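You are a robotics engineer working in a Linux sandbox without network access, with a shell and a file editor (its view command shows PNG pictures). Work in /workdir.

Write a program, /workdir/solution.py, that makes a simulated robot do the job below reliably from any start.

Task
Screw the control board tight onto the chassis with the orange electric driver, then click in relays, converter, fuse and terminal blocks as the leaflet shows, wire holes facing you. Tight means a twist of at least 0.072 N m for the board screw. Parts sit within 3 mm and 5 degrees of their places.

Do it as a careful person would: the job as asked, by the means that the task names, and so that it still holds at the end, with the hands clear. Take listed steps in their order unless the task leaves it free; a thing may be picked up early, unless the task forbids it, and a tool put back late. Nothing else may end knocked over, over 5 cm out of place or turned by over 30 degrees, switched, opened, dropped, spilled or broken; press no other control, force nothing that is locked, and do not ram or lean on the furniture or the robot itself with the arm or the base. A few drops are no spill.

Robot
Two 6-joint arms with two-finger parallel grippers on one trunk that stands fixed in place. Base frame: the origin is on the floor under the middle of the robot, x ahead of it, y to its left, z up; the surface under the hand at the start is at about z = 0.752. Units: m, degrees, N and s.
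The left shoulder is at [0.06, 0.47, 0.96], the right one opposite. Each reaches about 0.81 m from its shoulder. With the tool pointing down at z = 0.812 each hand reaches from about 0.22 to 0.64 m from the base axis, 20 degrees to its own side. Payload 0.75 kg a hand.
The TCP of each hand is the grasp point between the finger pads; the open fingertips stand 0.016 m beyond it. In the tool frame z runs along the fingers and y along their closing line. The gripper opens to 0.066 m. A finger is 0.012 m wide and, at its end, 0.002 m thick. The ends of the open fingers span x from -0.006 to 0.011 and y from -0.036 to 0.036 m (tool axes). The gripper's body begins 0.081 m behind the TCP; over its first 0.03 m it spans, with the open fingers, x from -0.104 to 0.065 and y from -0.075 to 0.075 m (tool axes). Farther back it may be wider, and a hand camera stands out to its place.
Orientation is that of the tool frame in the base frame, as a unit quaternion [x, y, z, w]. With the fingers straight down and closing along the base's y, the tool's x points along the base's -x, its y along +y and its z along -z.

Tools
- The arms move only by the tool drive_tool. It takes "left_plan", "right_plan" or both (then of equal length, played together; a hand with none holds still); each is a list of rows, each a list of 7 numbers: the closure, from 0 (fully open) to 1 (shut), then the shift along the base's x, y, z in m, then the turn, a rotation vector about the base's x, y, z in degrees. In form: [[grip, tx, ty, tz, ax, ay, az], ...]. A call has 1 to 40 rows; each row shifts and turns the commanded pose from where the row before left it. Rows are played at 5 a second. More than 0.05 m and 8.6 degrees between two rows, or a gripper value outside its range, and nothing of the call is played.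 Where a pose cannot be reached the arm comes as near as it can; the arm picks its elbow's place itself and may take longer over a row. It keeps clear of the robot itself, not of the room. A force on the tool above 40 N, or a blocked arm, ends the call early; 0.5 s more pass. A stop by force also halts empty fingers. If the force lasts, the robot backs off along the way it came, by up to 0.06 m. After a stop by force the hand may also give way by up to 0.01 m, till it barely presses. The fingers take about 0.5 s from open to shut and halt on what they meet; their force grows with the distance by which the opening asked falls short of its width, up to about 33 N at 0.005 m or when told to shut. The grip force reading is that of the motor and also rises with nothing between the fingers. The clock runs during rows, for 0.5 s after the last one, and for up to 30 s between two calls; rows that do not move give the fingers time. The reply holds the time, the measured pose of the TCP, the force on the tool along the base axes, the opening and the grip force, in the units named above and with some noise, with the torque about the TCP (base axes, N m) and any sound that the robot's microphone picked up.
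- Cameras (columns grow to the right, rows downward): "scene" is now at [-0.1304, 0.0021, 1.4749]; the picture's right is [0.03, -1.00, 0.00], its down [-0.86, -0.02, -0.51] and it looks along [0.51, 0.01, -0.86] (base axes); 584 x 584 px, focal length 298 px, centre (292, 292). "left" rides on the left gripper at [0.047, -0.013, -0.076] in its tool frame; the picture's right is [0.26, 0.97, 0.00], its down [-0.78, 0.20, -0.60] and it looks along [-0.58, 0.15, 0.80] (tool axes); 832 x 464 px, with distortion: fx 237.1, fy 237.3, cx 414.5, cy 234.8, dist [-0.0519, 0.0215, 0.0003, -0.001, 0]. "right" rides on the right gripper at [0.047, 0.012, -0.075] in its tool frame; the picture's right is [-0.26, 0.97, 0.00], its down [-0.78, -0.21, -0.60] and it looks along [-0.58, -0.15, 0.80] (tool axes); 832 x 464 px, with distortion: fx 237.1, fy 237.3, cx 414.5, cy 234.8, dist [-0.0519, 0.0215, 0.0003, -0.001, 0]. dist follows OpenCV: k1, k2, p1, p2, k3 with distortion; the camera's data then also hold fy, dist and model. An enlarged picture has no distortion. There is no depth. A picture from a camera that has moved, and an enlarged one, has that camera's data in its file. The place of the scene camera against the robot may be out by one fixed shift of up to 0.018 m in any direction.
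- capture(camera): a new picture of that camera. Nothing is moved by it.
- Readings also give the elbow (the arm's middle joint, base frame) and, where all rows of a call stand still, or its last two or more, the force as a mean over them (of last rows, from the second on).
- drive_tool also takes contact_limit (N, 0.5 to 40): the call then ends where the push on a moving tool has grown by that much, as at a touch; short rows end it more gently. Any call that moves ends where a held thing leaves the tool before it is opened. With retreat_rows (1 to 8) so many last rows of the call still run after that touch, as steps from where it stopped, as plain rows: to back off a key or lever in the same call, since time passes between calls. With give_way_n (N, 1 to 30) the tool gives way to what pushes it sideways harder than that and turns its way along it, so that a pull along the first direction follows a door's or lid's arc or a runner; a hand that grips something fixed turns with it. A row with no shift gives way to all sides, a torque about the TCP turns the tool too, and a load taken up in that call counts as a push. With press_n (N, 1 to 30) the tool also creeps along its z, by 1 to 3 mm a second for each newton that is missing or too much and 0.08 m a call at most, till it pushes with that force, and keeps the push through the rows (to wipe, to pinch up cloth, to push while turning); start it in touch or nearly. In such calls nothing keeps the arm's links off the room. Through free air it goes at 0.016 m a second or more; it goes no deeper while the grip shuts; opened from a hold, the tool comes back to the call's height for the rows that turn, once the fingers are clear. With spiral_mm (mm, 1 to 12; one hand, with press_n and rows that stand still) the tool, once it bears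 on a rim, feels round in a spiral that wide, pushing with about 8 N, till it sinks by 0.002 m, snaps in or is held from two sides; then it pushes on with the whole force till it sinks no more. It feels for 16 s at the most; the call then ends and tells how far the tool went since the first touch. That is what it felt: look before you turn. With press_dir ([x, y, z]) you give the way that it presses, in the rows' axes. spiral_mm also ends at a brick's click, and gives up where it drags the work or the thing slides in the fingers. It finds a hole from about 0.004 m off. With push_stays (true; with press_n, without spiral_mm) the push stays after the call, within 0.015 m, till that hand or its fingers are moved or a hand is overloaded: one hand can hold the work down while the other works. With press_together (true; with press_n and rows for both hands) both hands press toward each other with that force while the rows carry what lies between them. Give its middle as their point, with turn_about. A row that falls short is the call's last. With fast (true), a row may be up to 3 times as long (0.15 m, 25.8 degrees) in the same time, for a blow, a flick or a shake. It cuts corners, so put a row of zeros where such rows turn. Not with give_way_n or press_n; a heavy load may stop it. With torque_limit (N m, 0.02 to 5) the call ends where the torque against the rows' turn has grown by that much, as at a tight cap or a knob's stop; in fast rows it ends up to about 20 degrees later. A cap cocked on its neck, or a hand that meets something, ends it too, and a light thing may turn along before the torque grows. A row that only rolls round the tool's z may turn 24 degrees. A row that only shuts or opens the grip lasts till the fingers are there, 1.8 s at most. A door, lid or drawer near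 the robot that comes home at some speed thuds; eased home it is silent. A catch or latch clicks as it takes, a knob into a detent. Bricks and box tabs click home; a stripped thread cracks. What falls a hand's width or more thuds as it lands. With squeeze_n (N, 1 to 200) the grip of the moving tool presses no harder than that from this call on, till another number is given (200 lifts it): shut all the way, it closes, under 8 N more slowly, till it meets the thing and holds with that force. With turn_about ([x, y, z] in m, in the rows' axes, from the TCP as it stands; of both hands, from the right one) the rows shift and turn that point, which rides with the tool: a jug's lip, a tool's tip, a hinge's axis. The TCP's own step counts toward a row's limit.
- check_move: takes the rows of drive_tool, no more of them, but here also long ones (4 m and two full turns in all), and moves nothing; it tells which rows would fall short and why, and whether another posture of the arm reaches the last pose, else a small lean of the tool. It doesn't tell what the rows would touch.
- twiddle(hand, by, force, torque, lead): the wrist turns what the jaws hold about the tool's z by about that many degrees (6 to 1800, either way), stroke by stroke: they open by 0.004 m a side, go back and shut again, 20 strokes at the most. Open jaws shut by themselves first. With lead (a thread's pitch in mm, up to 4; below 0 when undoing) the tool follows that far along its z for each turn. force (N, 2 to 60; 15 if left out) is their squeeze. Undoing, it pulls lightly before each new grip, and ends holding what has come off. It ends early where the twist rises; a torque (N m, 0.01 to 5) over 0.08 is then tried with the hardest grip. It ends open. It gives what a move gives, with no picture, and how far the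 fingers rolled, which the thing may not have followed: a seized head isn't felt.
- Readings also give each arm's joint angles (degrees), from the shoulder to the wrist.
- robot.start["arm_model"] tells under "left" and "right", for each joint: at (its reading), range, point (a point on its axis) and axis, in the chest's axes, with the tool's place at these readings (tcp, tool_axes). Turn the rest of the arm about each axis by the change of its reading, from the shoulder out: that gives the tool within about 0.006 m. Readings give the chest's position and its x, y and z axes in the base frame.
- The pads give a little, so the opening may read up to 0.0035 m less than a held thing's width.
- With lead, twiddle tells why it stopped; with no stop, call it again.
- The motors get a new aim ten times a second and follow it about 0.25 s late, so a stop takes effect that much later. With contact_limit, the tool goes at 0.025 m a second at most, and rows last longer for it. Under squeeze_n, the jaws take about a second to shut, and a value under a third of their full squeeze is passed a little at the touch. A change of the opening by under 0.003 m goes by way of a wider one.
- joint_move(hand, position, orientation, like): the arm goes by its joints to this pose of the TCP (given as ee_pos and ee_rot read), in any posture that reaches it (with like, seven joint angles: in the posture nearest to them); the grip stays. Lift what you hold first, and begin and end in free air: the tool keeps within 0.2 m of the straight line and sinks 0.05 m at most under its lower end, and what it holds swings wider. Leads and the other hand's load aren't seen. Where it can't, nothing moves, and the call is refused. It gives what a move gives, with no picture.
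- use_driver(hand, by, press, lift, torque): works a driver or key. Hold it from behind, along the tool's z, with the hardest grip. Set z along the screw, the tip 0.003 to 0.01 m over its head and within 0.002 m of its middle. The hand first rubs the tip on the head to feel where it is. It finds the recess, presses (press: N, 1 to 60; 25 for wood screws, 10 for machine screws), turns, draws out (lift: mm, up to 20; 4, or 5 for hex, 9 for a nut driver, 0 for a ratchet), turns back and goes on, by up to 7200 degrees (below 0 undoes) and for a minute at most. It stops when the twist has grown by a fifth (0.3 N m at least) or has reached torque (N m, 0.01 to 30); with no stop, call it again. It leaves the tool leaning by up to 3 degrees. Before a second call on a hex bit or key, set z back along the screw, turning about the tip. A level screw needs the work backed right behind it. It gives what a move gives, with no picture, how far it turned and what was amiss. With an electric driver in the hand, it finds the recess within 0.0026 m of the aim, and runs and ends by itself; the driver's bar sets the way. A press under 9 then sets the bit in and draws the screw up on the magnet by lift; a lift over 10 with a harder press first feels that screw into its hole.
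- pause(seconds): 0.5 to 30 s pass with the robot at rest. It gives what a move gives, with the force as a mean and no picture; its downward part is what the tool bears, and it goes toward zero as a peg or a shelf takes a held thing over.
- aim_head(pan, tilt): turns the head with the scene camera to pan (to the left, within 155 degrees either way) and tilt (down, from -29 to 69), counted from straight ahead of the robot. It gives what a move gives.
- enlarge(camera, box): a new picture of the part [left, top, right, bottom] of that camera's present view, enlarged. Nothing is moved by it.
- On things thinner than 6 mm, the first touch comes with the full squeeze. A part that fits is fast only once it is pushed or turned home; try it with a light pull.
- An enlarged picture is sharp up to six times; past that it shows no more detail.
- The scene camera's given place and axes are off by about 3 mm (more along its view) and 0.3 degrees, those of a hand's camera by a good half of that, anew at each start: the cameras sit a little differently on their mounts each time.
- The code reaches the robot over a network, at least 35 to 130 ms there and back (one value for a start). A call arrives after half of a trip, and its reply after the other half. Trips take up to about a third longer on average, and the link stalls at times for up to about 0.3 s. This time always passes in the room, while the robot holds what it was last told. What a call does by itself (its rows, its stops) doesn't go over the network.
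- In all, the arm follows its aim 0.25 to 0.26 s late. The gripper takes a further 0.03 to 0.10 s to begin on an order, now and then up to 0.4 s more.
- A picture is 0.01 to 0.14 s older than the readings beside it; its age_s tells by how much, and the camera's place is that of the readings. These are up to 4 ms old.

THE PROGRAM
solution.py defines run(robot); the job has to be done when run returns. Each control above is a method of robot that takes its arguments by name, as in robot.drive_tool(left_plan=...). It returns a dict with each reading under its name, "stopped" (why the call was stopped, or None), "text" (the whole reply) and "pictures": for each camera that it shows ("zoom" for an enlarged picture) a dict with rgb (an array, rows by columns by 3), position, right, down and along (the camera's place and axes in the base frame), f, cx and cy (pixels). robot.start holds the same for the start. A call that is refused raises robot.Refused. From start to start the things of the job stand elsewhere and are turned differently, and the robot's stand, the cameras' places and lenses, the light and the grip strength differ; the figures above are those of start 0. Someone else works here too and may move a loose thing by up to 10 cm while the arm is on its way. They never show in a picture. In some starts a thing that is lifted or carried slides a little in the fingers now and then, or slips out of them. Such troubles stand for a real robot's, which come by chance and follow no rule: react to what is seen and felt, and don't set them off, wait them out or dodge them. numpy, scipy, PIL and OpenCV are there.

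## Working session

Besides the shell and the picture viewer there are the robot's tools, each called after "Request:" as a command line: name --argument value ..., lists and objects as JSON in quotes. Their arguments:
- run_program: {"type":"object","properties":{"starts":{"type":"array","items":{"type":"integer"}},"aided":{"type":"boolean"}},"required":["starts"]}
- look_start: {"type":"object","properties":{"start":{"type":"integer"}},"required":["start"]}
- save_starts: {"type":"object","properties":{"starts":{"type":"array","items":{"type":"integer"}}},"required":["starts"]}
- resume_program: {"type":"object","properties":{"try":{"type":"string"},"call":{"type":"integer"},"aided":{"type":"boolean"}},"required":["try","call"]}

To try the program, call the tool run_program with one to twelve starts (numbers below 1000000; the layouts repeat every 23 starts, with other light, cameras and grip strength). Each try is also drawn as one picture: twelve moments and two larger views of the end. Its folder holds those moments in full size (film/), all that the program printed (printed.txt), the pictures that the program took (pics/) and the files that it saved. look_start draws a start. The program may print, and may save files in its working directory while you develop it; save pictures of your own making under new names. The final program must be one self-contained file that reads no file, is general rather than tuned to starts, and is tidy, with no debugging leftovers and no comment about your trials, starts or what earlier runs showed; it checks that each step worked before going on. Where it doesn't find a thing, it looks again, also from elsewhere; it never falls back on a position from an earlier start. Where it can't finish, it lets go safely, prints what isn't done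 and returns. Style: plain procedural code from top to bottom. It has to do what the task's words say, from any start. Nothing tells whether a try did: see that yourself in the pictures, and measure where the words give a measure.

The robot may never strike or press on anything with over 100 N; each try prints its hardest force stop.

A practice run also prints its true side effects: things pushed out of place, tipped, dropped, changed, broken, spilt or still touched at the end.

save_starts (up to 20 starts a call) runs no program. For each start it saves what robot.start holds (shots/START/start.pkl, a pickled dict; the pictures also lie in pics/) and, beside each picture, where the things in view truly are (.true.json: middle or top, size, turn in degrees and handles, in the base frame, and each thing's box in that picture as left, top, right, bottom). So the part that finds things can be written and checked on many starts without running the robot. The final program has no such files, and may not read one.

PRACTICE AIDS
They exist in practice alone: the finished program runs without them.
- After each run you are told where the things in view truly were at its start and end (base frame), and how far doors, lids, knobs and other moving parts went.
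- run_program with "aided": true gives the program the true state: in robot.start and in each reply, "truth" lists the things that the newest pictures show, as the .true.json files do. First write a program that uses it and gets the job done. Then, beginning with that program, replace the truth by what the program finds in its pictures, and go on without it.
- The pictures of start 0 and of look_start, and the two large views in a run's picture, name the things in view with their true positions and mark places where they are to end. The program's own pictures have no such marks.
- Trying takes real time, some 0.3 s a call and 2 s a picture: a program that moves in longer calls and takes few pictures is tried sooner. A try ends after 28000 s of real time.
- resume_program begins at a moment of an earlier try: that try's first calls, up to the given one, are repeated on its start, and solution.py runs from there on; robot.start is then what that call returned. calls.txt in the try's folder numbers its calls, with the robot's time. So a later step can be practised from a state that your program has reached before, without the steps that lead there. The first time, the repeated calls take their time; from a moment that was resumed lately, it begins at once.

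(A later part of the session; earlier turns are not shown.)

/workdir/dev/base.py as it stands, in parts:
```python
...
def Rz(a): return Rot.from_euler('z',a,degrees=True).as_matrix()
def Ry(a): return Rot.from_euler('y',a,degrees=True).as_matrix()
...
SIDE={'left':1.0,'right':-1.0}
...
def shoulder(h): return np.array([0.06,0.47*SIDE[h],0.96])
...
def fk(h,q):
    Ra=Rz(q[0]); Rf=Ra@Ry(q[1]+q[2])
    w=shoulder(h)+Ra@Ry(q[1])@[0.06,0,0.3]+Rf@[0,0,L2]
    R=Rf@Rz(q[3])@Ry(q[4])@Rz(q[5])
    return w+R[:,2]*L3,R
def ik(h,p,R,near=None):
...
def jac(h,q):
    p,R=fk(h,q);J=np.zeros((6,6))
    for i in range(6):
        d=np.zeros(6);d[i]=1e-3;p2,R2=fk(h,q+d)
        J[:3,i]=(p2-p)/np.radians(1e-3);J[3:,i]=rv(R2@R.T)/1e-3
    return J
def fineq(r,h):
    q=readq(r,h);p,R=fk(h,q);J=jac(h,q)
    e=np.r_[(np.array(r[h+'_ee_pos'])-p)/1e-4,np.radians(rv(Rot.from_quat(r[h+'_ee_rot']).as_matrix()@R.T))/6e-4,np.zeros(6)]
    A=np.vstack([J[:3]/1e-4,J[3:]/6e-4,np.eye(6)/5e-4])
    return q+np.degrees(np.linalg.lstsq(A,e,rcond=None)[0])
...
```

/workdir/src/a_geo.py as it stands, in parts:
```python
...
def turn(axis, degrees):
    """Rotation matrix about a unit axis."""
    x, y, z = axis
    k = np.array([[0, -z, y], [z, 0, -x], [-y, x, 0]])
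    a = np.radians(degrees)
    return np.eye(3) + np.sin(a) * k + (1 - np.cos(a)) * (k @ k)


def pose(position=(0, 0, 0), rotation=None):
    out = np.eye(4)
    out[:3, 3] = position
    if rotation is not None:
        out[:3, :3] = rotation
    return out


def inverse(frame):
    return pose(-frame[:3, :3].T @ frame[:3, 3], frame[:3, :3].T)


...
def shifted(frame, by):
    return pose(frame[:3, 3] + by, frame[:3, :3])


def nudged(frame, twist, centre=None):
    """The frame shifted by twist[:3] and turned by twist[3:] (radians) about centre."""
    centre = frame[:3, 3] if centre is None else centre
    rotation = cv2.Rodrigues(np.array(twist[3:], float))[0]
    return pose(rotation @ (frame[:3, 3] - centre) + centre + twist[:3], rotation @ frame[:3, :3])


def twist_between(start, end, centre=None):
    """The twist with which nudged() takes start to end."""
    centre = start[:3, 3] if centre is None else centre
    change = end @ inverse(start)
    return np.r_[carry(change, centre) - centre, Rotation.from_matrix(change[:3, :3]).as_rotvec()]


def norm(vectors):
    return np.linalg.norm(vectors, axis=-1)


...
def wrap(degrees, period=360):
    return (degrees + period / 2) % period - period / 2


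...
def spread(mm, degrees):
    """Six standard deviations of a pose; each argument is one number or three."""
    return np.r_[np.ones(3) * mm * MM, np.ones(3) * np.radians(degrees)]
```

```bash
cd /workdir; cat > /tmp/a.py <<'E'
import sys;sys.path.insert(0,'/workdir/dev')
from util import *
np.set_printoptions(precision=2,suppress=True,linewidth=220)
for run in ('007_start0','007_start18'):
  L=pickle.load(open(f'/workdir/runs/{run}/log.pkl','rb'))
  for h in SIDE:
    D=[]
    for a,b,c in zip(L,L[1:],L[2:]):
        if b[1]=='joint_move' and c[1]=='pause' and b[2]['hand']==h:
            q=fineq(c[4],h);qc=ik(h,*c[5][h],q);q0=fineq(a[4],h)
            p,R=fk(h,q);J=jac(h,q);w=p-R[:,2]*L3;el=shoulder(h)+Rz(q[0])@Ry(q[1])@[0.06,0,0.3];com=w+R[:,2]*0.09
            tq=np.array([0,np.cross(com-shoulder(h),-Z)@J[3:,1]+0.8*np.cross((el+w)/2-shoulder(h),-Z)@J[3:,1]+0.6*np.cross(el-shoulder(h),-Z)@J[3:,1],np.cross(com-el,-Z)@J[3:,2]+0.8*np.cross((w-el)/2,-Z)@J[3:,2],np.cross(com-w,-Z)@J[3:,3]*10,np.cross(com-w,-Z)@J[3:,4]*10,0]) if (Z:=np.array([0,0,1.])) is not None else 0
            D.append((q-qc,np.sign(qc-q0)*(abs(qc-q0)>3),tq,q-fineq(b[4],h)))
    D=np.array(D);print(run,h,'drift in pause',D[:,3].std(0))
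    for j in range(6):
        m=D[:,1,j]!=0;d=D[m,1,j];t=D[m,2,j];A=np.c_[d*0+1,t,-d,-d*abs(t)];x=np.linalg.lstsq(A,D[m,0,j],rcond=None)[0]
        print('  ',j,x,'res %.2f'%np.std(A@x-D[m,0,j]),'t %.2f %.2f'%(t.min(),t.max()))
E
python3 /tmp/a.py
```

```text
007_start0 left drift in pause [0.02 0.09 0.14 0.09 0.06 0.13]
   0 [-0.01  0.    0.09  0.  ] res 0.11 t 0.00 0.00
   1 [-0.12  1.48  0.3   0.5 ] res 0.09 t 0.31 1.14
   2 [ 0.86 -1.24  0.88 -1.42] res 0.17 t 0.32 0.45
   3 [ 0.04 -0.04  0.06  0.55] res 0.18 t -0.37 0.36
   4 [-0.01  0.37  0.17  0.15] res 0.16 t -0.33 0.36
   5 [0.06 0.   0.3  0.  ] res 0.23 t 0.00 0.00
007_start0 right drift in pause [0.01 0.06 0.08 0.04 0.05 0.08]
   0 [-0.01  0.    0.14  0.  ] res 0.07 t 0.00 0.00
   1 [-0.71  2.13  1.4  -0.75] res 0.19 t 0.74 1.10
   2 [-3.98 10.57 -2.33  5.98] res 0.43 t 0.37 0.43
   3 [ 0.04 -0.08 -0.    1.43] res 0.11 t -0.35 0.19
   4 [ 0.18 -1.09  0.13 -0.56] res 0.20 t -0.27 0.25
   5 [-0.02  0.    0.19  0.  ] res 0.19 t 0.00 0.00
007_start18 left drift in pause [0.03 0.07 0.14 0.11 0.13 0.08]
   0 [-0.03  0.    0.11  0.  ] res 0.09 t 0.00 0.00
   1 [0.09 1.22 0.22 0.55] res 0.09 t 0.35 1.10
   2 [ 0.05  0.72  0.75 -1.16] res 0.16 t 0.29 0.44
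   3 [0.04 0.56 0.16 0.01] res 0.09 t -0.32 0.37
   4 [0.07 0.04 0.12 0.14] res 0.16 t -0.40 0.38
   5 [-0.04  0.    0.25  0.  ] res 0.16 t 0.00 0.00
007_start18 right drift in pause [0.04 0.11 0.18 0.08 0.18 0.14]
   0 [-0.   0.   0.1  0. ] res 0.07 t 0.00 0.00
   1 [-0.12  1.47  0.23  0.63] res 0.07 t 0.81 1.06
   2 [ 2.45 -5.13  1.93 -3.66] res 0.10 t 0.39 0.44
   3 [ 0.03  1.3   0.12 -0.58] res 0.11 t -0.36 0.20
   4 [ 0.1   0.77  0.31 -2.58] res 0.12 t -0.07 0.26
   5 [-0.01  0.    0.21  0.  ] res 0.12 t 0.00 0.00
```

```bash
cd /workdir; cat > src/b_arm.py <<'E'

# ------------------------------------------------------------------ the arms
# Joint vectors are in degrees: heading, shoulder, elbow, forearm roll, wrist pitch, wrist roll.

UPPER_ARM, FOREARM, HAND = np.array([0.06, 0, 0.3]), 0.3, 0.19975
JOINT_LOW = np.array([-170, -60, 19, -165, -100, -168])
JOINT_HIGH = np.array([170, 95, 165, 165, 121, 168])
JOINT_STIFFNESS = np.radians([43, 265, 227, 78, 37, 10])        # N m for each degree
JOINT_PLAY = np.array([0.05, 0.05, 0.07, 0.15, 0.12, 0.3])      # misses too small to chase
# How a hand truly lies against its readings: base twist, joint offsets, sag under gravity, tool twist.
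ERROR_SIGMA = np.r_[spread(9, 0.4), np.radians([0.6, 1, 1, 2, 2, 3]), np.radians([1, 1.5, 0.6, 0.6]), spread(3, 0.7)]


def new_arm(name, side, start):
    view = np.array([[0.2564 * side, 0.9666, 0], [-0.7751, 0.2057 * side, -0.5974], [-0.5774, 0.153 * side, 0.802]])
    return {"name": name, "side": side,
            "shoulder": np.round(np.add(start["chest position"], start["arm_model"][name]["point"][1]), 3),
            "signs": np.array([-side, 1, 1, -side, 1, -side]),
            "mount": pose([0.047, -0.0125 * side, -0.0754], Rotation.from_matrix(view.T).as_matrix()),
            "error": np.zeros(len(ERROR_SIGMA)), "doubt": np.diag(ERROR_SIGMA ** 2),
            "bias": np.zeros(6), "grip": 0.0, "load": None}


def chain(arm, q):
    """The tool frame, the six joint axes and a point on each of them."""
    waist = turn(Z, q[0])
    fore = waist @ turn(Y, q[1] + q[2])
    rolled = fore @ turn(Z, q[3])
    tool = rolled @ turn(Y, q[4]) @ turn(Z, q[5])
    elbow = arm["shoulder"] + waist @ turn(Y, q[1]) @ UPPER_ARM
    wrist = elbow + fore[:, 2] * FOREARM
    axes = np.array([Z, waist[:, 1], waist[:, 1], fore[:, 2], rolled[:, 1], tool[:, 2]])
    points = np.array([arm["shoulder"], arm["shoulder"], elbow, wrist, wrist, wrist])
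    return pose(wrist + tool[:, 2] * HAND, tool), axes, points


def jacobian(arm, q, point=None):
    """Twist of a point on the hand for each radian of each joint."""
    tool, axes, points = chain(arm, q)
    return np.c_[np.cross(axes, (tool[:3, 3] if point is None else point) - points), axes].T


def gravity_levers(arm, q):
    """A measure of the arm's own weight on each joint."""
    tool, axes, points = chain(arm, q)
    elbow, wrist = points[2], points[3]
    levers = wrist + 0.09 * tool[:3, 2] - points
    levers[:3] += 0.8 * ((elbow + wrist) / 2 - points[:3])
    levers[1] += 0.6 * (elbow - points[1])
    return (levers[:, 0] * axes[:, 1] - levers[:, 1] * axes[:, 0]) * [0, 1, 1, 10, 10, 0]


def bent(arm, q):
    error = arm["error"]
    return np.degrees(error[6:12] + np.r_[0, error[12:16], 0] * gravity_levers(arm, q))


def error_frames(arm):
    return nudged(np.eye(4), arm["error"][:6], arm["shoulder"]), nudged(np.eye(4), arm["error"][16:])


def hand_frame(arm, q=None):
    """Where the fingers truly are at these joint readings."""
    q = arm["q"] if q is None else q
    base, tool = error_frames(arm)
    return base @ chain(arm, q + bent(arm, q))[0] @ tool


def ideal_joints(arm, tool, near):
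    wrist = tool[:3, 3] - tool[:3, 2] * HAND - arm["shoulder"]
    upper = norm(UPPER_ARM)
    fold = (wrist @ wrist - upper ** 2 - FOREARM ** 2) / (2 * upper * FOREARM)
    if abs(fold) > 1:
        return None
    fold, crook = np.arccos(fold), np.arctan2(UPPER_ARM[0], UPPER_ARM[2])
    rise = np.arctan2(norm(wrist[:2]), wrist[2]) - np.arctan2(FOREARM * np.sin(fold), upper + FOREARM * np.cos(fold))
    q = np.degrees([np.arctan2(wrist[1], wrist[0]), rise - crook, fold + crook])
    m = (turn(Z, q[0]) @ turn(Y, q[1] + q[2])).T @ tool[:3, :3]
    end = np.degrees([np.arctan2(m[1, 2], m[0, 2]), np.arccos(np.clip(m[2, 2], -1, 1)), np.arctan2(m[2, 1], -m[2, 0])])
    flipped = wrap(end * [1, -1, 1] + [180, 0, 180])
    roll = 0 if near is None else near[3]
    return np.r_[q, end if abs(end[0] - roll) <= abs(flipped[0] - roll) else flipped]


def joints_for(arm, frame, near=None):
    """The joint readings at which the fingers are truly at frame, or None if out of reach."""
    base, tool = error_frames(arm)
    q = ideal_joints(arm, inverse(base) @ frame @ inverse(tool), near)
    if q is None:
        return None
    q = q - bent(arm, q - bent(arm, q))
    return q if np.all((q > JOINT_LOW) & (q < JOINT_HIGH)) else None


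def learn_error(arm, seen, covariance):
    """Kalman update of the arm's error from one sighting of its true hand frame."""
    frame, moves = hand_frame(arm), jacobian(arm, arm["q"])
    base = np.eye(6)
    base[:3, 3:] = np.cross(np.eye(3), frame[:3, 3] - arm["shoulder"]).T
    slope = np.hstack([base, moves, (moves * gravity_levers(arm, arm["q"]))[:, 1:5], np.kron(np.eye(2), frame[:3, :3])])
    miss = twist_between(frame, seen)
    total = slope @ arm["doubt"] @ slope.T + 4 * covariance + np.diag(spread(0.4, 0.1) ** 2)
    if miss @ np.linalg.solve(total, miss) > 60:
        return False
    gain = arm["doubt"] @ slope.T @ np.linalg.inv(total)
    arm["error"] = arm["error"] + gain @ miss
    arm["doubt"] = arm["doubt"] - gain @ slope @ arm["doubt"]
    return True


def take_readings(job, reply):
    for arm in job["arms"]:
        name = arm["name"]
        q = np.delete(reply[name + "_joint angles"], 2) * arm["signs"]
        read = pose(reply[name + "_ee_pos"], Rotation.from_quat(reply[name + "_ee_rot"]).as_matrix())
        grain = spread(0.1, 0.035)
        rows = np.vstack([jacobian(arm, q) / grain[:, None], np.eye(6) / np.radians(0.03)])
        miss = np.r_[twist_between(chain(arm, q)[0], read) / grain, np.zeros(6)]
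        arm["q"] = q + np.degrees(np.linalg.lstsq(rows, miss, rcond=None)[0])
        arm["opening"], arm["force"] = reply[name + "_opening"], np.array(reply[name + "_contact_force"])
    return reply


def lag(arm, q, way):
    """How far the soft joints come to rest from their aim after turning that way (-1 to 1)."""
    load = gravity_levers(arm, q)
    sag = load * [0, 1.35, 0.9, 0.3, 0.3, 0]
    friction = [0.14, 0.26, 0.3, 0.17, 0.2, 0.25] + np.abs(load) * [0, 0.6, 0, 0, 0, 0]
    return sag - friction * way + arm["bias"]


def play(job, arm, aims, grips=None, **options):
    """Send joint aims to the arm as rows of drive_tool."""
    grips = [arm["grip"]] * len(aims) if grips is None else grips
    for first in range(0, len(aims), 40):
        rows = []
        for aim, grip in zip(aims[first:first + 40], grips[first:]):
            step = twist_between(chain(arm, arm["aim"])[0], chain(arm, aim)[0])
            rows.append([float(grip), *step[:3].tolist(), *np.degrees(step[3:]).tolist()])
            arm["aim"], arm["grip"] = np.array(aim), grip
        reply = take_readings(job, job["robot"].drive_tool(**{arm["name"] + "_plan": rows}, **options))
        if reply["stopped"]:
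            arm["aim"] = arm["q"] - lag(arm, arm["q"], 0)
            break
    return reply


def paced(arm, aims, speed=0.2):
    """Rows that lead smoothly from the present aim through these aims; speed is in m/s."""
    aims = np.array([arm["aim"], *aims])
    fine = [aims[0]]
    for a, b in zip(aims, aims[1:]):
        fine.extend(np.linspace(a, b, int(np.abs(b - a).max() / 3) + 2)[1:])
    frames = [chain(arm, q)[0] for q in fine]
    steps = np.array([twist_between(a, b) for a, b in zip(frames, frames[1:])])
    effort = np.max([norm(steps[:, :3]), 0.3 * norm(steps[:, 3:]), 0.004 * np.abs(np.diff(fine, axis=0)).max(1)], 0)
    clock = np.r_[0, np.cumsum(effort + 1e-9)]
    count = int(clock[-1] / (0.2 * speed)) + 1
    pace = np.r_[0.5, np.ones(count - 1), 0.5] if clock[-1] > 0.02 else np.ones(count)
    times = np.cumsum(pace) / pace.sum() * clock[-1]
    return list(np.array([np.interp(times, clock, column) for column in np.transpose(fine)]).T)


def swing(job, arm, route, speed=0.2):
    """Move through joint postures."""
    way = np.sign(route[-1] - ([arm["q"]] + list(route))[-2])
    aims = [q - lag(arm, q, 0) for q in route[:-1]] + [route[-1] - lag(arm, route[-1], way)]
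    return play(job, arm, paced(arm, aims, speed))

E
cat > dev/rec.py <<'E'

import pickle, time, sys, os
np.set_printoptions(precision=2, suppress=True, linewidth=220)
class Rec:
    def __init__(s, robot):
        s.robot = robot; s.start = robot.start; s.Refused = robot.Refused; s.n = 0; s.r = robot.start; s.f = open('log2.pkl', 'wb')
    def __getattr__(s, name):
        def call(**k):
            t = time.time(); r = getattr(s.robot, name)(**k); s.n += 1
            if 'left_ee_pos' in r: s.r = r
            pickle.dump((s.n, name, k, {a: b for a, b in r.items() if a != 'pictures'}, {a: b for a, b in s.r.items() if a not in ('pictures', 'text', 'truth', 'arm_model')}, None, time.time() - t), s.f); s.f.flush()
            extra = {a: b for a, b in r.items() if not a.startswith(('left', 'right', 'chest', 'head')) and 'times;' not in a and a not in ('t', 'text', 'pictures', 'truth', 'taken') and b is not None}
            if extra: print('   #', s.n, name, extra)
            return r
        return call
E
cat > dev/e4.py <<'E'
def run(robot):
    sys.stdout=open('out.txt','w',buffering=1)
    robot=Rec(robot)
    job={'robot':robot,'arms':[new_arm('left',1,robot.start),new_arm('right',-1,robot.start)]}
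    take_readings(job,robot.start)
    for a in job['arms']: a['aim']=a['q'].copy()
    a=job['arms'][0]
    DOWN=np.diag([-1.,1,-1])
    rng=np.random.default_rng(0)
    for P in ([0.42,0.14,0.84],[0.5,0.09,0.84]):
        T=pose(P,DOWN);swing(job,a,[joints_for(a,T)])
        for still in (0,2):
            out=[]
            for k in range(6):
                G=shifted(T,rng.normal(size=3)*0.004);q=joints_for(a,G);e=[]
                for it in range(4):
                    d=q-a['q'];way=np.sign(d)*(abs(d)>JOINT_PLAY)
                    aim=np.where(way!=0,q-lag(a,q,way),a['aim'])
                    if it: aim=np.where((way==last)&(way!=0),a['aim']+d*0.8,aim)
                    last=way
                    play(job,a,paced(a,[aim],0.03)+[aim]*still)
                    e.append((hand_frame(a)-G)[:3,3]*1000)
                robot.pause(seconds=2);take_readings(job,robot.r);e.append((hand_frame(a)-G)[:3,3]*1000)
                out.append(e)
            print(P,q,still,'rms by iteration');print(np.sqrt((np.array(out)**2).mean(0)).T)
    # press on the mat
    T=pose([0.3,0.42,0.85],DOWN);swing(job,a,[joints_for(a,T)])
    T=pose([0.33,0.55,0.775],DOWN);swing(job,a,[joints_for(a,shifted(T,Z*.07)),joints_for(a,T)]);
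    for P in ([0.62,0.52,0.77],):
        T=pose(P,DOWN);swing(job,a,[joints_for(a,shifted(hand_frame(a),Z*.1)),joints_for(a,shifted(T,Z*.1)),joints_for(a,T)])
        play(job,a,[a['aim']]*3,[1]*3)
        for i in list(range(0,20))+list(range(20,-1,-2)):
            q=joints_for(a,shifted(T,-Z*0.002*i));aim=q-lag(a,q,0)
            r=play(job,a,[aim]*3)
            print(i,(hand_frame(a)[:3,3]-P)*1000,a['force'],a['q']-a['aim'],jacobian(a,a['q']).T@np.r_[a['force'],r['left_ft_torque']])
    print(robot.start['arm_model']['left']['range'])
E
cat src/a_geo.py src/b_arm.py dev/rec.py dev/e4.py > solution.py
```

```text
(no output)
```

Request:
run_program --starts '[0]' --aided true

```text
start 0: the program ran to its end; ended at 230 s after 157 calls; force stops 0; side effects: none; picture: runs/008_start0/film.png
truly, at the start (base frame, m): control board middle [0.374, 0.239, 0.775], turned -86.0 degrees; board screw middle [0.487, -0.31, 0.75], turned 18.0 degrees; board screw middle [0.313, -0.168, 0.75], turned 0.0 degrees; board screw middle [0.329, -0.235, 0.75], turned 98.0 degrees; board screw middle [0.499, -0.431, 0.75], turned 150.0 degrees; blue relay middle [0.425, 0.432, 0.757], turned 49.0 degrees; yellow relay middle [0.588, 0.327, 0.761], turned -63.0 degrees; yellow relay middle [0.499, 0.501, 0.757], turned -95.0 degrees; blue relay middle [0.273, -0.005, 0.757], turned 63.0 degrees; white converter middle [0.594, 0.108, 0.749], turned 131.0 degrees; red fuse carrier middle [0.702, 0.248, 0.753], turned -32.0 degrees; grey terminal block middle [0.561, -0.081, 0.751], turned -171.0 degrees; green terminal block middle [0.376, -0.221, 0.751], turned 4.0 degrees; orange terminal block middle [0.589, -0.192, 0.751], turned -65.0 degrees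; control chassis middle [0.43, -0.05, 0.765], turned -90.0 degrees; electric cross screwdriver middle [0.574, -0.338, 0.899], turned -90.0 degrees
truly, at the end (base frame, m): control board middle [0.374, 0.239, 0.775], turned -86.0 degrees; board screw middle [0.487, -0.31, 0.75], turned 18.0 degrees; board screw middle [0.313, -0.168, 0.75], turned 0.0 degrees; board screw middle [0.329, -0.235, 0.75], turned 98.0 degrees; board screw middle [0.499, -0.431, 0.75], turned 150.0 degrees; blue relay middle [0.425, 0.432, 0.757], turned 49.0 degrees; yellow relay middle [0.588, 0.327, 0.761], turned -63.0 degrees; yellow relay middle [0.499, 0.501, 0.757], turned -95.0 degrees; blue relay middle [0.273, -0.005, 0.757], turned 63.0 degrees; white converter middle [0.594, 0.108, 0.749], turned 131.0 degrees; red fuse carrier middle [0.702, 0.248, 0.753], turned -32.0 degrees; grey terminal block middle [0.561, -0.081, 0.751], turned -171.0 degrees; green terminal block middle [0.376, -0.221, 0.751], turned 4.0 degrees; orange terminal block middle [0.589, -0.192, 0.751], turned -65.0 degrees; relay tray middle [0.55, 0.295, 0.744], turned -89.0 degrees; control chassis middle [0.43, -0.05, 0.765], turned -90.0 degrees
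```

```bash
cd /workdir; cat $(ls -d runs/* | tail -1)/out.txt
```

```text
[0.42, 0.14, 0.84] [-42.93  34.55  82.1    0.    63.35 -42.93] 0 rms by iteration
[[1.14 0.66 0.76 0.7  0.88]
 [1.54 0.98 0.94 0.96 1.21]
 [4.92 3.94 1.88 1.77 2.04]]
[0.42, 0.14, 0.84] [-42.27  34.62  81.41   0.    63.97 -42.27] 2 rms by iteration
[[1.74 1.22 0.58 0.51 0.69]
 [2.19 1.1  0.65 0.37 0.41]
 [5.34 5.56 2.2  1.09 1.21]]
[0.5, 0.09, 0.84] [-41.13  55.12  42.54   0.    82.34 -41.13] 0 rms by iteration
[[0.87 1.12 0.94 1.35 1.48]
 [1.   0.87 0.71 1.36 1.31]
 [6.06 3.43 2.55 3.33 3.73]]
[0.5, 0.09, 0.84] [-41.37  54.02  44.64   0.    81.33 -41.37] 2 rms by iteration
[[1.   0.94 0.71 0.43 0.37]
 [1.3  1.   0.73 0.41 0.36]
 [6.34 3.96 3.87 3.15 3.19]]
0 [-2.02 -0.38  3.44] [ 3.1  0.5 -0.6] [ 0.32  0.36  1.83 -1.01 -0.67  0.48] [ 0.09 -0.23 -0.78  0.06 -0.61  0.04]
1 [-1.67 -0.38  3.51] [ 0.4 -0.6 -0.1] [ 0.31  0.16  1.8  -1.02 -0.54  0.48] [-0.36  0.04 -0.03 -0.12 -0.02  0.01]
2 [-1.49 -0.38  3.69] [ 0.3 -0.9 -0.2] [ 0.31 -0.02  1.73 -1.02 -0.29  0.48] [-0.55  0.13  0.05 -0.16  0.02  0.03]
3 [-0.72 -0.03  3.86] [ 0.6 -0.3  0.2] [ 0.34 -0.21  1.67 -1.01 -0.24  0.49] [-0.21 -0.1  -0.12 -0.03  0.    0.01]
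4 [ 0.26 -0.2   3.61] [-2.5 -0.3 -0.1] [ 0.32 -0.39  1.68 -1.03 -0.36  0.49] [-0.07  0.57  0.86  0.02  0.55  0.03]
5 [ 0.94 -0.    3.6 ] [-1.3 -0.1  0.6] [ 0.32 -0.59  1.66 -0.99 -0.34  0.48] [ 0.02 -0.    0.32 -0.    0.35 -0.01]
6 [1.05 0.   3.03] [-2.4 -0.6  1.3] [ 0.32 -0.73  1.66 -1.   -0.22  0.48] [-0.21 -0.21  0.46 -0.07  0.55 -0.01]
7 [1.25 0.3  1.41] [-2.3 -0.5  1.1] [ 0.35 -0.77  1.66 -1.01 -0.23  0.56] [-0.17 -0.07  0.52 -0.04  0.57  0.01]
8 [ 1.33  0.22 -1.36] [-3.2 -0.2  1.7] [ 0.34 -0.65  1.59 -1.01 -0.24  0.55] [ 0.03 -0.23  0.64  0.06  0.75  0.02]
9 [ 1.4   0.3  -3.67] [-2.6 -0.5  1.4] [ 0.35 -0.62  1.59 -1.02 -0.27  0.56] [-0.14 -0.19  0.52 -0.02  0.61 -0.01]
10 [ 1.37  0.11 -5.02] [-3.8 -0.6  1.5] [ 0.35 -0.7   1.62 -1.07 -0.22  0.57] [-0.19 -0.03  0.85 -0.02  0.83  0.04]
11 [ 1.42  0.49 -6.91] [-2.6  0.   2.1] [ 0.39 -0.72  1.63 -1.07 -0.23  0.65] [ 0.12 -0.57  0.33  0.07  0.62  0.01]
12 [ 1.38  0.31 -9.24] [-2.9  0.   0.3] [ 0.37 -0.69  1.66 -1.08 -0.26  0.64] [ 0.16  0.49  0.91  0.09  0.66 -0.01]
13 [  1.62   0.37 -10.97] [-2.2 -0.4  1.7] [ 0.39 -0.7   1.61 -1.13 -0.24  0.66] [-0.1  -0.43  0.31 -0.02  0.52 -0.01]
14 [  1.59   0.55 -13.47] [-3.1 -0.5  0.7] [ 0.4  -0.65  1.61 -1.12 -0.28  0.67] [-0.16  0.33  0.89  0.01  0.71  0.04]
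15 [  2.03   0.37 -13.97] [-4.4 -0.7  3.5] [ 0.39 -0.8   1.61 -1.14 -0.22  0.66] [-0.16 -0.98  0.52 -0.02  0.96 -0.01]
16 [  2.08   0.36 -14.05] [-7.5 -0.8  6.8] [ 0.38 -1.    1.64 -1.14 -0.05  0.66] [-0.06 -2.19  0.6  -0.06  1.59 -0.01]
17 [  2.22   0.46 -14.12] [-10.   -0.3   8.1] [ 0.39 -1.19  1.61 -1.13  0.15  0.66] [ 0.35 -2.4   1.04  0.13  2.1  -0.01]
18 [  2.27   0.46 -14.27] [-7.4 -1.  12.8] [ 0.39 -1.41  1.69 -1.13  0.27  0.66] [-0.18 -5.32 -0.83 -0.03  1.82 -0.02]
19 [  2.32   0.54 -14.34] [-9.9 -1.2 13.6] [ 0.4  -1.63  1.73 -1.13  0.44  0.67] [-0.22 -5.27 -0.28 -0.04  2.3   0.04]
20 [  2.36   0.54 -14.41] [-12.   -1.4  16.9] [ 0.4  -1.85  1.77 -1.13  0.61  0.67] [-0.2  -6.64 -0.47 -0.06  2.77  0.01]
18 [  2.3    0.54 -14.42] [-12.1  -1.6  15.9] [ 0.4  -1.39  1.68 -1.13  0.26  0.67] [-0.27 -6.26 -0.36 -0.06  2.59 -0.02]
16 [  2.21   0.46 -14.21] [-11.1  -2.    8.8] [ 0.39 -0.96  1.57 -1.13 -0.03  0.66] [-0.58 -2.55  1.22 -0.15  2.33  0.02]
14 [  2.22   0.46 -14.12] [-3.6 -0.5  5.7] [ 0.39 -0.52  1.5  -1.13 -0.4   0.66] [-0.09 -2.41 -0.38  0.01  0.77 -0.01]
12 [  2.11   0.46 -13.99] [ 1.2 -0.8  1.1] [ 0.39 -0.09  1.42 -1.13 -0.71  0.66] [-0.49 -0.92 -0.73 -0.19 -0.3  -0.02]
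10 [  0.37   0.25 -14.02] [-2.3 -0.5 -0.3] [ 0.4   0.36  1.33 -1.15 -0.54  0.67] [-0.15  0.55  0.73 -0.07  0.37 -0.01]
8 [ -0.36   0.25 -13.55] [ 1.2 -0.2 -0.9] [ 0.4   0.75  1.27 -1.14 -0.64  0.67] [-0.2   0.13 -0.26 -0.04 -0.37  0.03]
6 [ -1.73   0.07 -13.3 ] [ 2.5  0.2 -1.7] [ 0.39  1.13  1.27 -1.13 -0.63  0.66] [-0.02  0.36 -0.41  0.01 -0.58  0.01]
4 [-1.74  0.23 -9.19] [ 5.   0.3 -2. ] [ 0.41  1.08  1.33 -1.13 -0.68  0.66] [-0.06  0.03 -1.12 -0.06 -1.1  -0.02]
2 [-2.18  0.07 -6.72] [ 2.8 -0.2 -1.9] [ 0.4   1.22  1.37 -1.13 -0.75  0.66] [-0.22  0.42 -0.44 -0.09 -0.65 -0.03]
0 [-2.21  0.23 -2.4 ] [ 3.8  0.6 -2.5] [ 0.42  1.18  1.39 -1.12 -0.71  0.66] [ 0.13  0.55 -0.61  0.04 -0.88  0.01]
[[-175.0, 175.0], [-104.0, 70.0], [0.0, 0.0], [2.0, 178.0], [-175.0, 175.0], [-105.0, 126.0], [-175.0, 175.0]]
```

```bash
cd /workdir; python3 - <<'E'
s=open('src/b_arm.py').read()
s=s.replace("[170, 95, 165, 165, 121, 168]","[170, 69, 165, 165, 121, 168]")
s+='''
def jump(job, arm, q):
    """Go to a posture through free air by the robot's own way; the arm's aim is then known exactly."""
    aim = q - lag(arm, q, 0)
    tool = chain(arm, aim)[0]
    reply = job["robot"].joint_move(hand=arm["name"], position=tool[:3, 3].tolist(),
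                                    orientation=Rotation.from_matrix(tool[:3, :3]).as_quat().tolist(),
                                    like=np.insert(aim * arm["signs"], 2, 0).tolist())
    arm["aim"] = aim
    return take_readings(job, reply)

'''
open('src/b_arm.py','w').write(s)
s=open('dev/e4.py').read()
s=s.replace("    a=job['arms'][0]\n","    a=job['arms'][0];jump(job,a,a['q'])\n")
s=s.replace("for still in (0,2)","for still in (1,3)")
s=s[:s.index("        for i in list(range(0,20))")]+'''        q=joints_for(a,shifted(T,-Z*0.036));aim=q-lag(a,q,0)
        play(job,a,paced(a,[aim],0.02)+[aim]*3)
        for j,d in ((0,.6),(2,.6),(3,.6),(4,.5),(1,.5)):
            o=[]
            for k in (1,2,1,0,-1,-2,-1,0):
                r=play(job,a,[aim+np.eye(6)[j]*d*k/2]*3)
                o.append([(a['q']-a['aim'])[j],(jacobian(a,a['q']).T@np.r_[a['force'],r['left_ft_torque']])[j],a['q'][j]-q[j]])
            print(j,np.array(o).T)
'''
open('dev/e4.py','w').write(s)
E
cat src/a_geo.py src/b_arm.py dev/rec.py dev/e4.py > solution.py
```

```text
(no output)
```

Request:
run_program --starts '[0]' --aided true

```text
start 0: the program ran to its end; ended at 264 s after 168 calls; force stops 0; side effects: none; picture: runs/009_start0/film.png
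truly, at the start (base frame, m): control board middle [0.374, 0.239, 0.775], turned -86.0 degrees; board screw middle [0.487, -0.31, 0.75], turned 18.0 degrees; board screw middle [0.313, -0.168, 0.75], turned 0.0 degrees; board screw middle [0.329, -0.235, 0.75], turned 98.0 degrees; board screw middle [0.499, -0.431, 0.75], turned 150.0 degrees; blue relay middle [0.425, 0.432, 0.757], turned 49.0 degrees; yellow relay middle [0.588, 0.327, 0.761], turned -63.0 degrees; yellow relay middle [0.499, 0.501, 0.757], turned -95.0 degrees; blue relay middle [0.273, -0.005, 0.757], turned 63.0 degrees; white converter middle [0.594, 0.108, 0.749], turned 131.0 degrees; red fuse carrier middle [0.702, 0.248, 0.753], turned -32.0 degrees; grey terminal block middle [0.561, -0.081, 0.751], turned -171.0 degrees; green terminal block middle [0.376, -0.221, 0.751], turned 4.0 degrees; orange terminal block middle [0.589, -0.192, 0.751], turned -65.0 degrees; control chassis middle [0.43, -0.05, 0.765], turned -90.0 degrees; electric cross screwdriver middle [0.574, -0.338, 0.899], turned -90.0 degrees
truly, at the end (base frame, m): control board middle [0.374, 0.239, 0.775], turned -86.0 degrees; board screw middle [0.487, -0.31, 0.75], turned 18.0 degrees; board screw middle [0.313, -0.168, 0.75], turned 0.0 degrees; board screw middle [0.329, -0.235, 0.75], turned 98.0 degrees; board screw middle [0.499, -0.431, 0.75], turned 150.0 degrees; blue relay middle [0.425, 0.432, 0.757], turned 49.0 degrees; yellow relay middle [0.588, 0.327, 0.761], turned -63.0 degrees; yellow relay middle [0.499, 0.501, 0.757], turned -95.0 degrees; blue relay middle [0.273, -0.005, 0.757], turned 63.0 degrees; white converter middle [0.594, 0.108, 0.749], turned 131.0 degrees; red fuse carrier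 middle [0.702, 0.248, 0.753], turned -32.0 degrees; grey terminal block middle [0.561, -0.081, 0.751], turned -171.0 degrees; green terminal block middle [0.376, -0.221, 0.751], turned 4.0 degrees; orange terminal block middle [0.589, -0.192, 0.751], turned -65.0 degrees; relay tray middle [0.55, 0.295, 0.744], turned -89.0 degrees; control chassis middle [0.43, -0.05, 0.765], turned -90.0 degrees
```

```bash
cd /workdir; cat $(ls -d runs/* | tail -1)/out.txt
```

```text
[0.42, 0.14, 0.84] [-42.93  34.55  82.1    0.    63.35 -42.93] 1 rms by iteration
[[0.6  0.67 0.74 0.99 0.91]
 [0.88 0.76 0.37 1.17 1.28]
 [0.67 0.6  0.92 1.15 1.31]]
[0.42, 0.14, 0.84] [-42.27  34.62  81.41   0.    63.97 -42.27] 3 rms by iteration
[[0.42 0.58 0.69 0.6  0.61]
 [1.56 0.64 0.83 0.89 0.89]
 [0.87 0.74 1.38 1.19 1.45]]
[0.5, 0.09, 0.84] [-41.13  55.12  42.54   0.    82.34 -41.13] 1 rms by iteration
[[1.04 0.55 0.94 0.47 0.56]
 [0.64 0.38 0.93 0.71 0.72]
 [0.27 0.9  1.27 0.32 0.66]]
[0.5, 0.09, 0.84] [-41.37  54.02  44.64   0.    81.33 -41.37] 3 rms by iteration
[[1.06 0.62 0.72 0.8  0.86]
 [0.81 0.99 0.64 0.79 0.76]
 [0.77 1.45 1.89 1.6  1.68]]
0 [[-0.23 -0.48 -0.18  0.04  0.28  0.58  0.28 -0.02]
 [-0.07 -0.96 -0.4  -0.18 -0.05  0.23 -0.13  0.02]
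 [ 0.07  0.12  0.12  0.04 -0.02 -0.02 -0.02 -0.02]]
2 [[-0.31 -0.04 -0.17 -0.07  0.18  0.19 -0.04 -0.15]
 [-0.55 -0.18 -0.54  1.34  1.02  0.04  1.26  0.51]
 [-0.36  0.22 -0.21 -0.42 -0.47 -0.75 -0.69 -0.49]]
3 [[-0.33 -0.4  -0.01 -0.12  0.1   0.07 -0.23 -0.21]
 [ 0.17 -0.08 -0.07 -0.    0.13  0.21  0.09 -0.06]
 [-0.03  0.2   0.29 -0.12 -0.2  -0.53 -0.53 -0.21]]
4 [[1.62 1.46 1.53 1.78 1.79 1.98 1.73 1.54]
 [3.07 3.31 2.6  3.47 3.2  4.21 3.32 3.99]
 [1.87 1.96 1.78 1.78 1.54 1.48 1.48 1.54]]
1 [[-0.57 -0.82 -0.52 -0.27 -0.14  0.11 -0.18 -0.63]
 [-9.51 -9.54 -8.74 -8.66 -7.87 -6.34 -9.2  -9.73]
 [-1.77 -1.77 -1.73 -1.72 -1.84 -1.85 -1.88 -2.08]]
```

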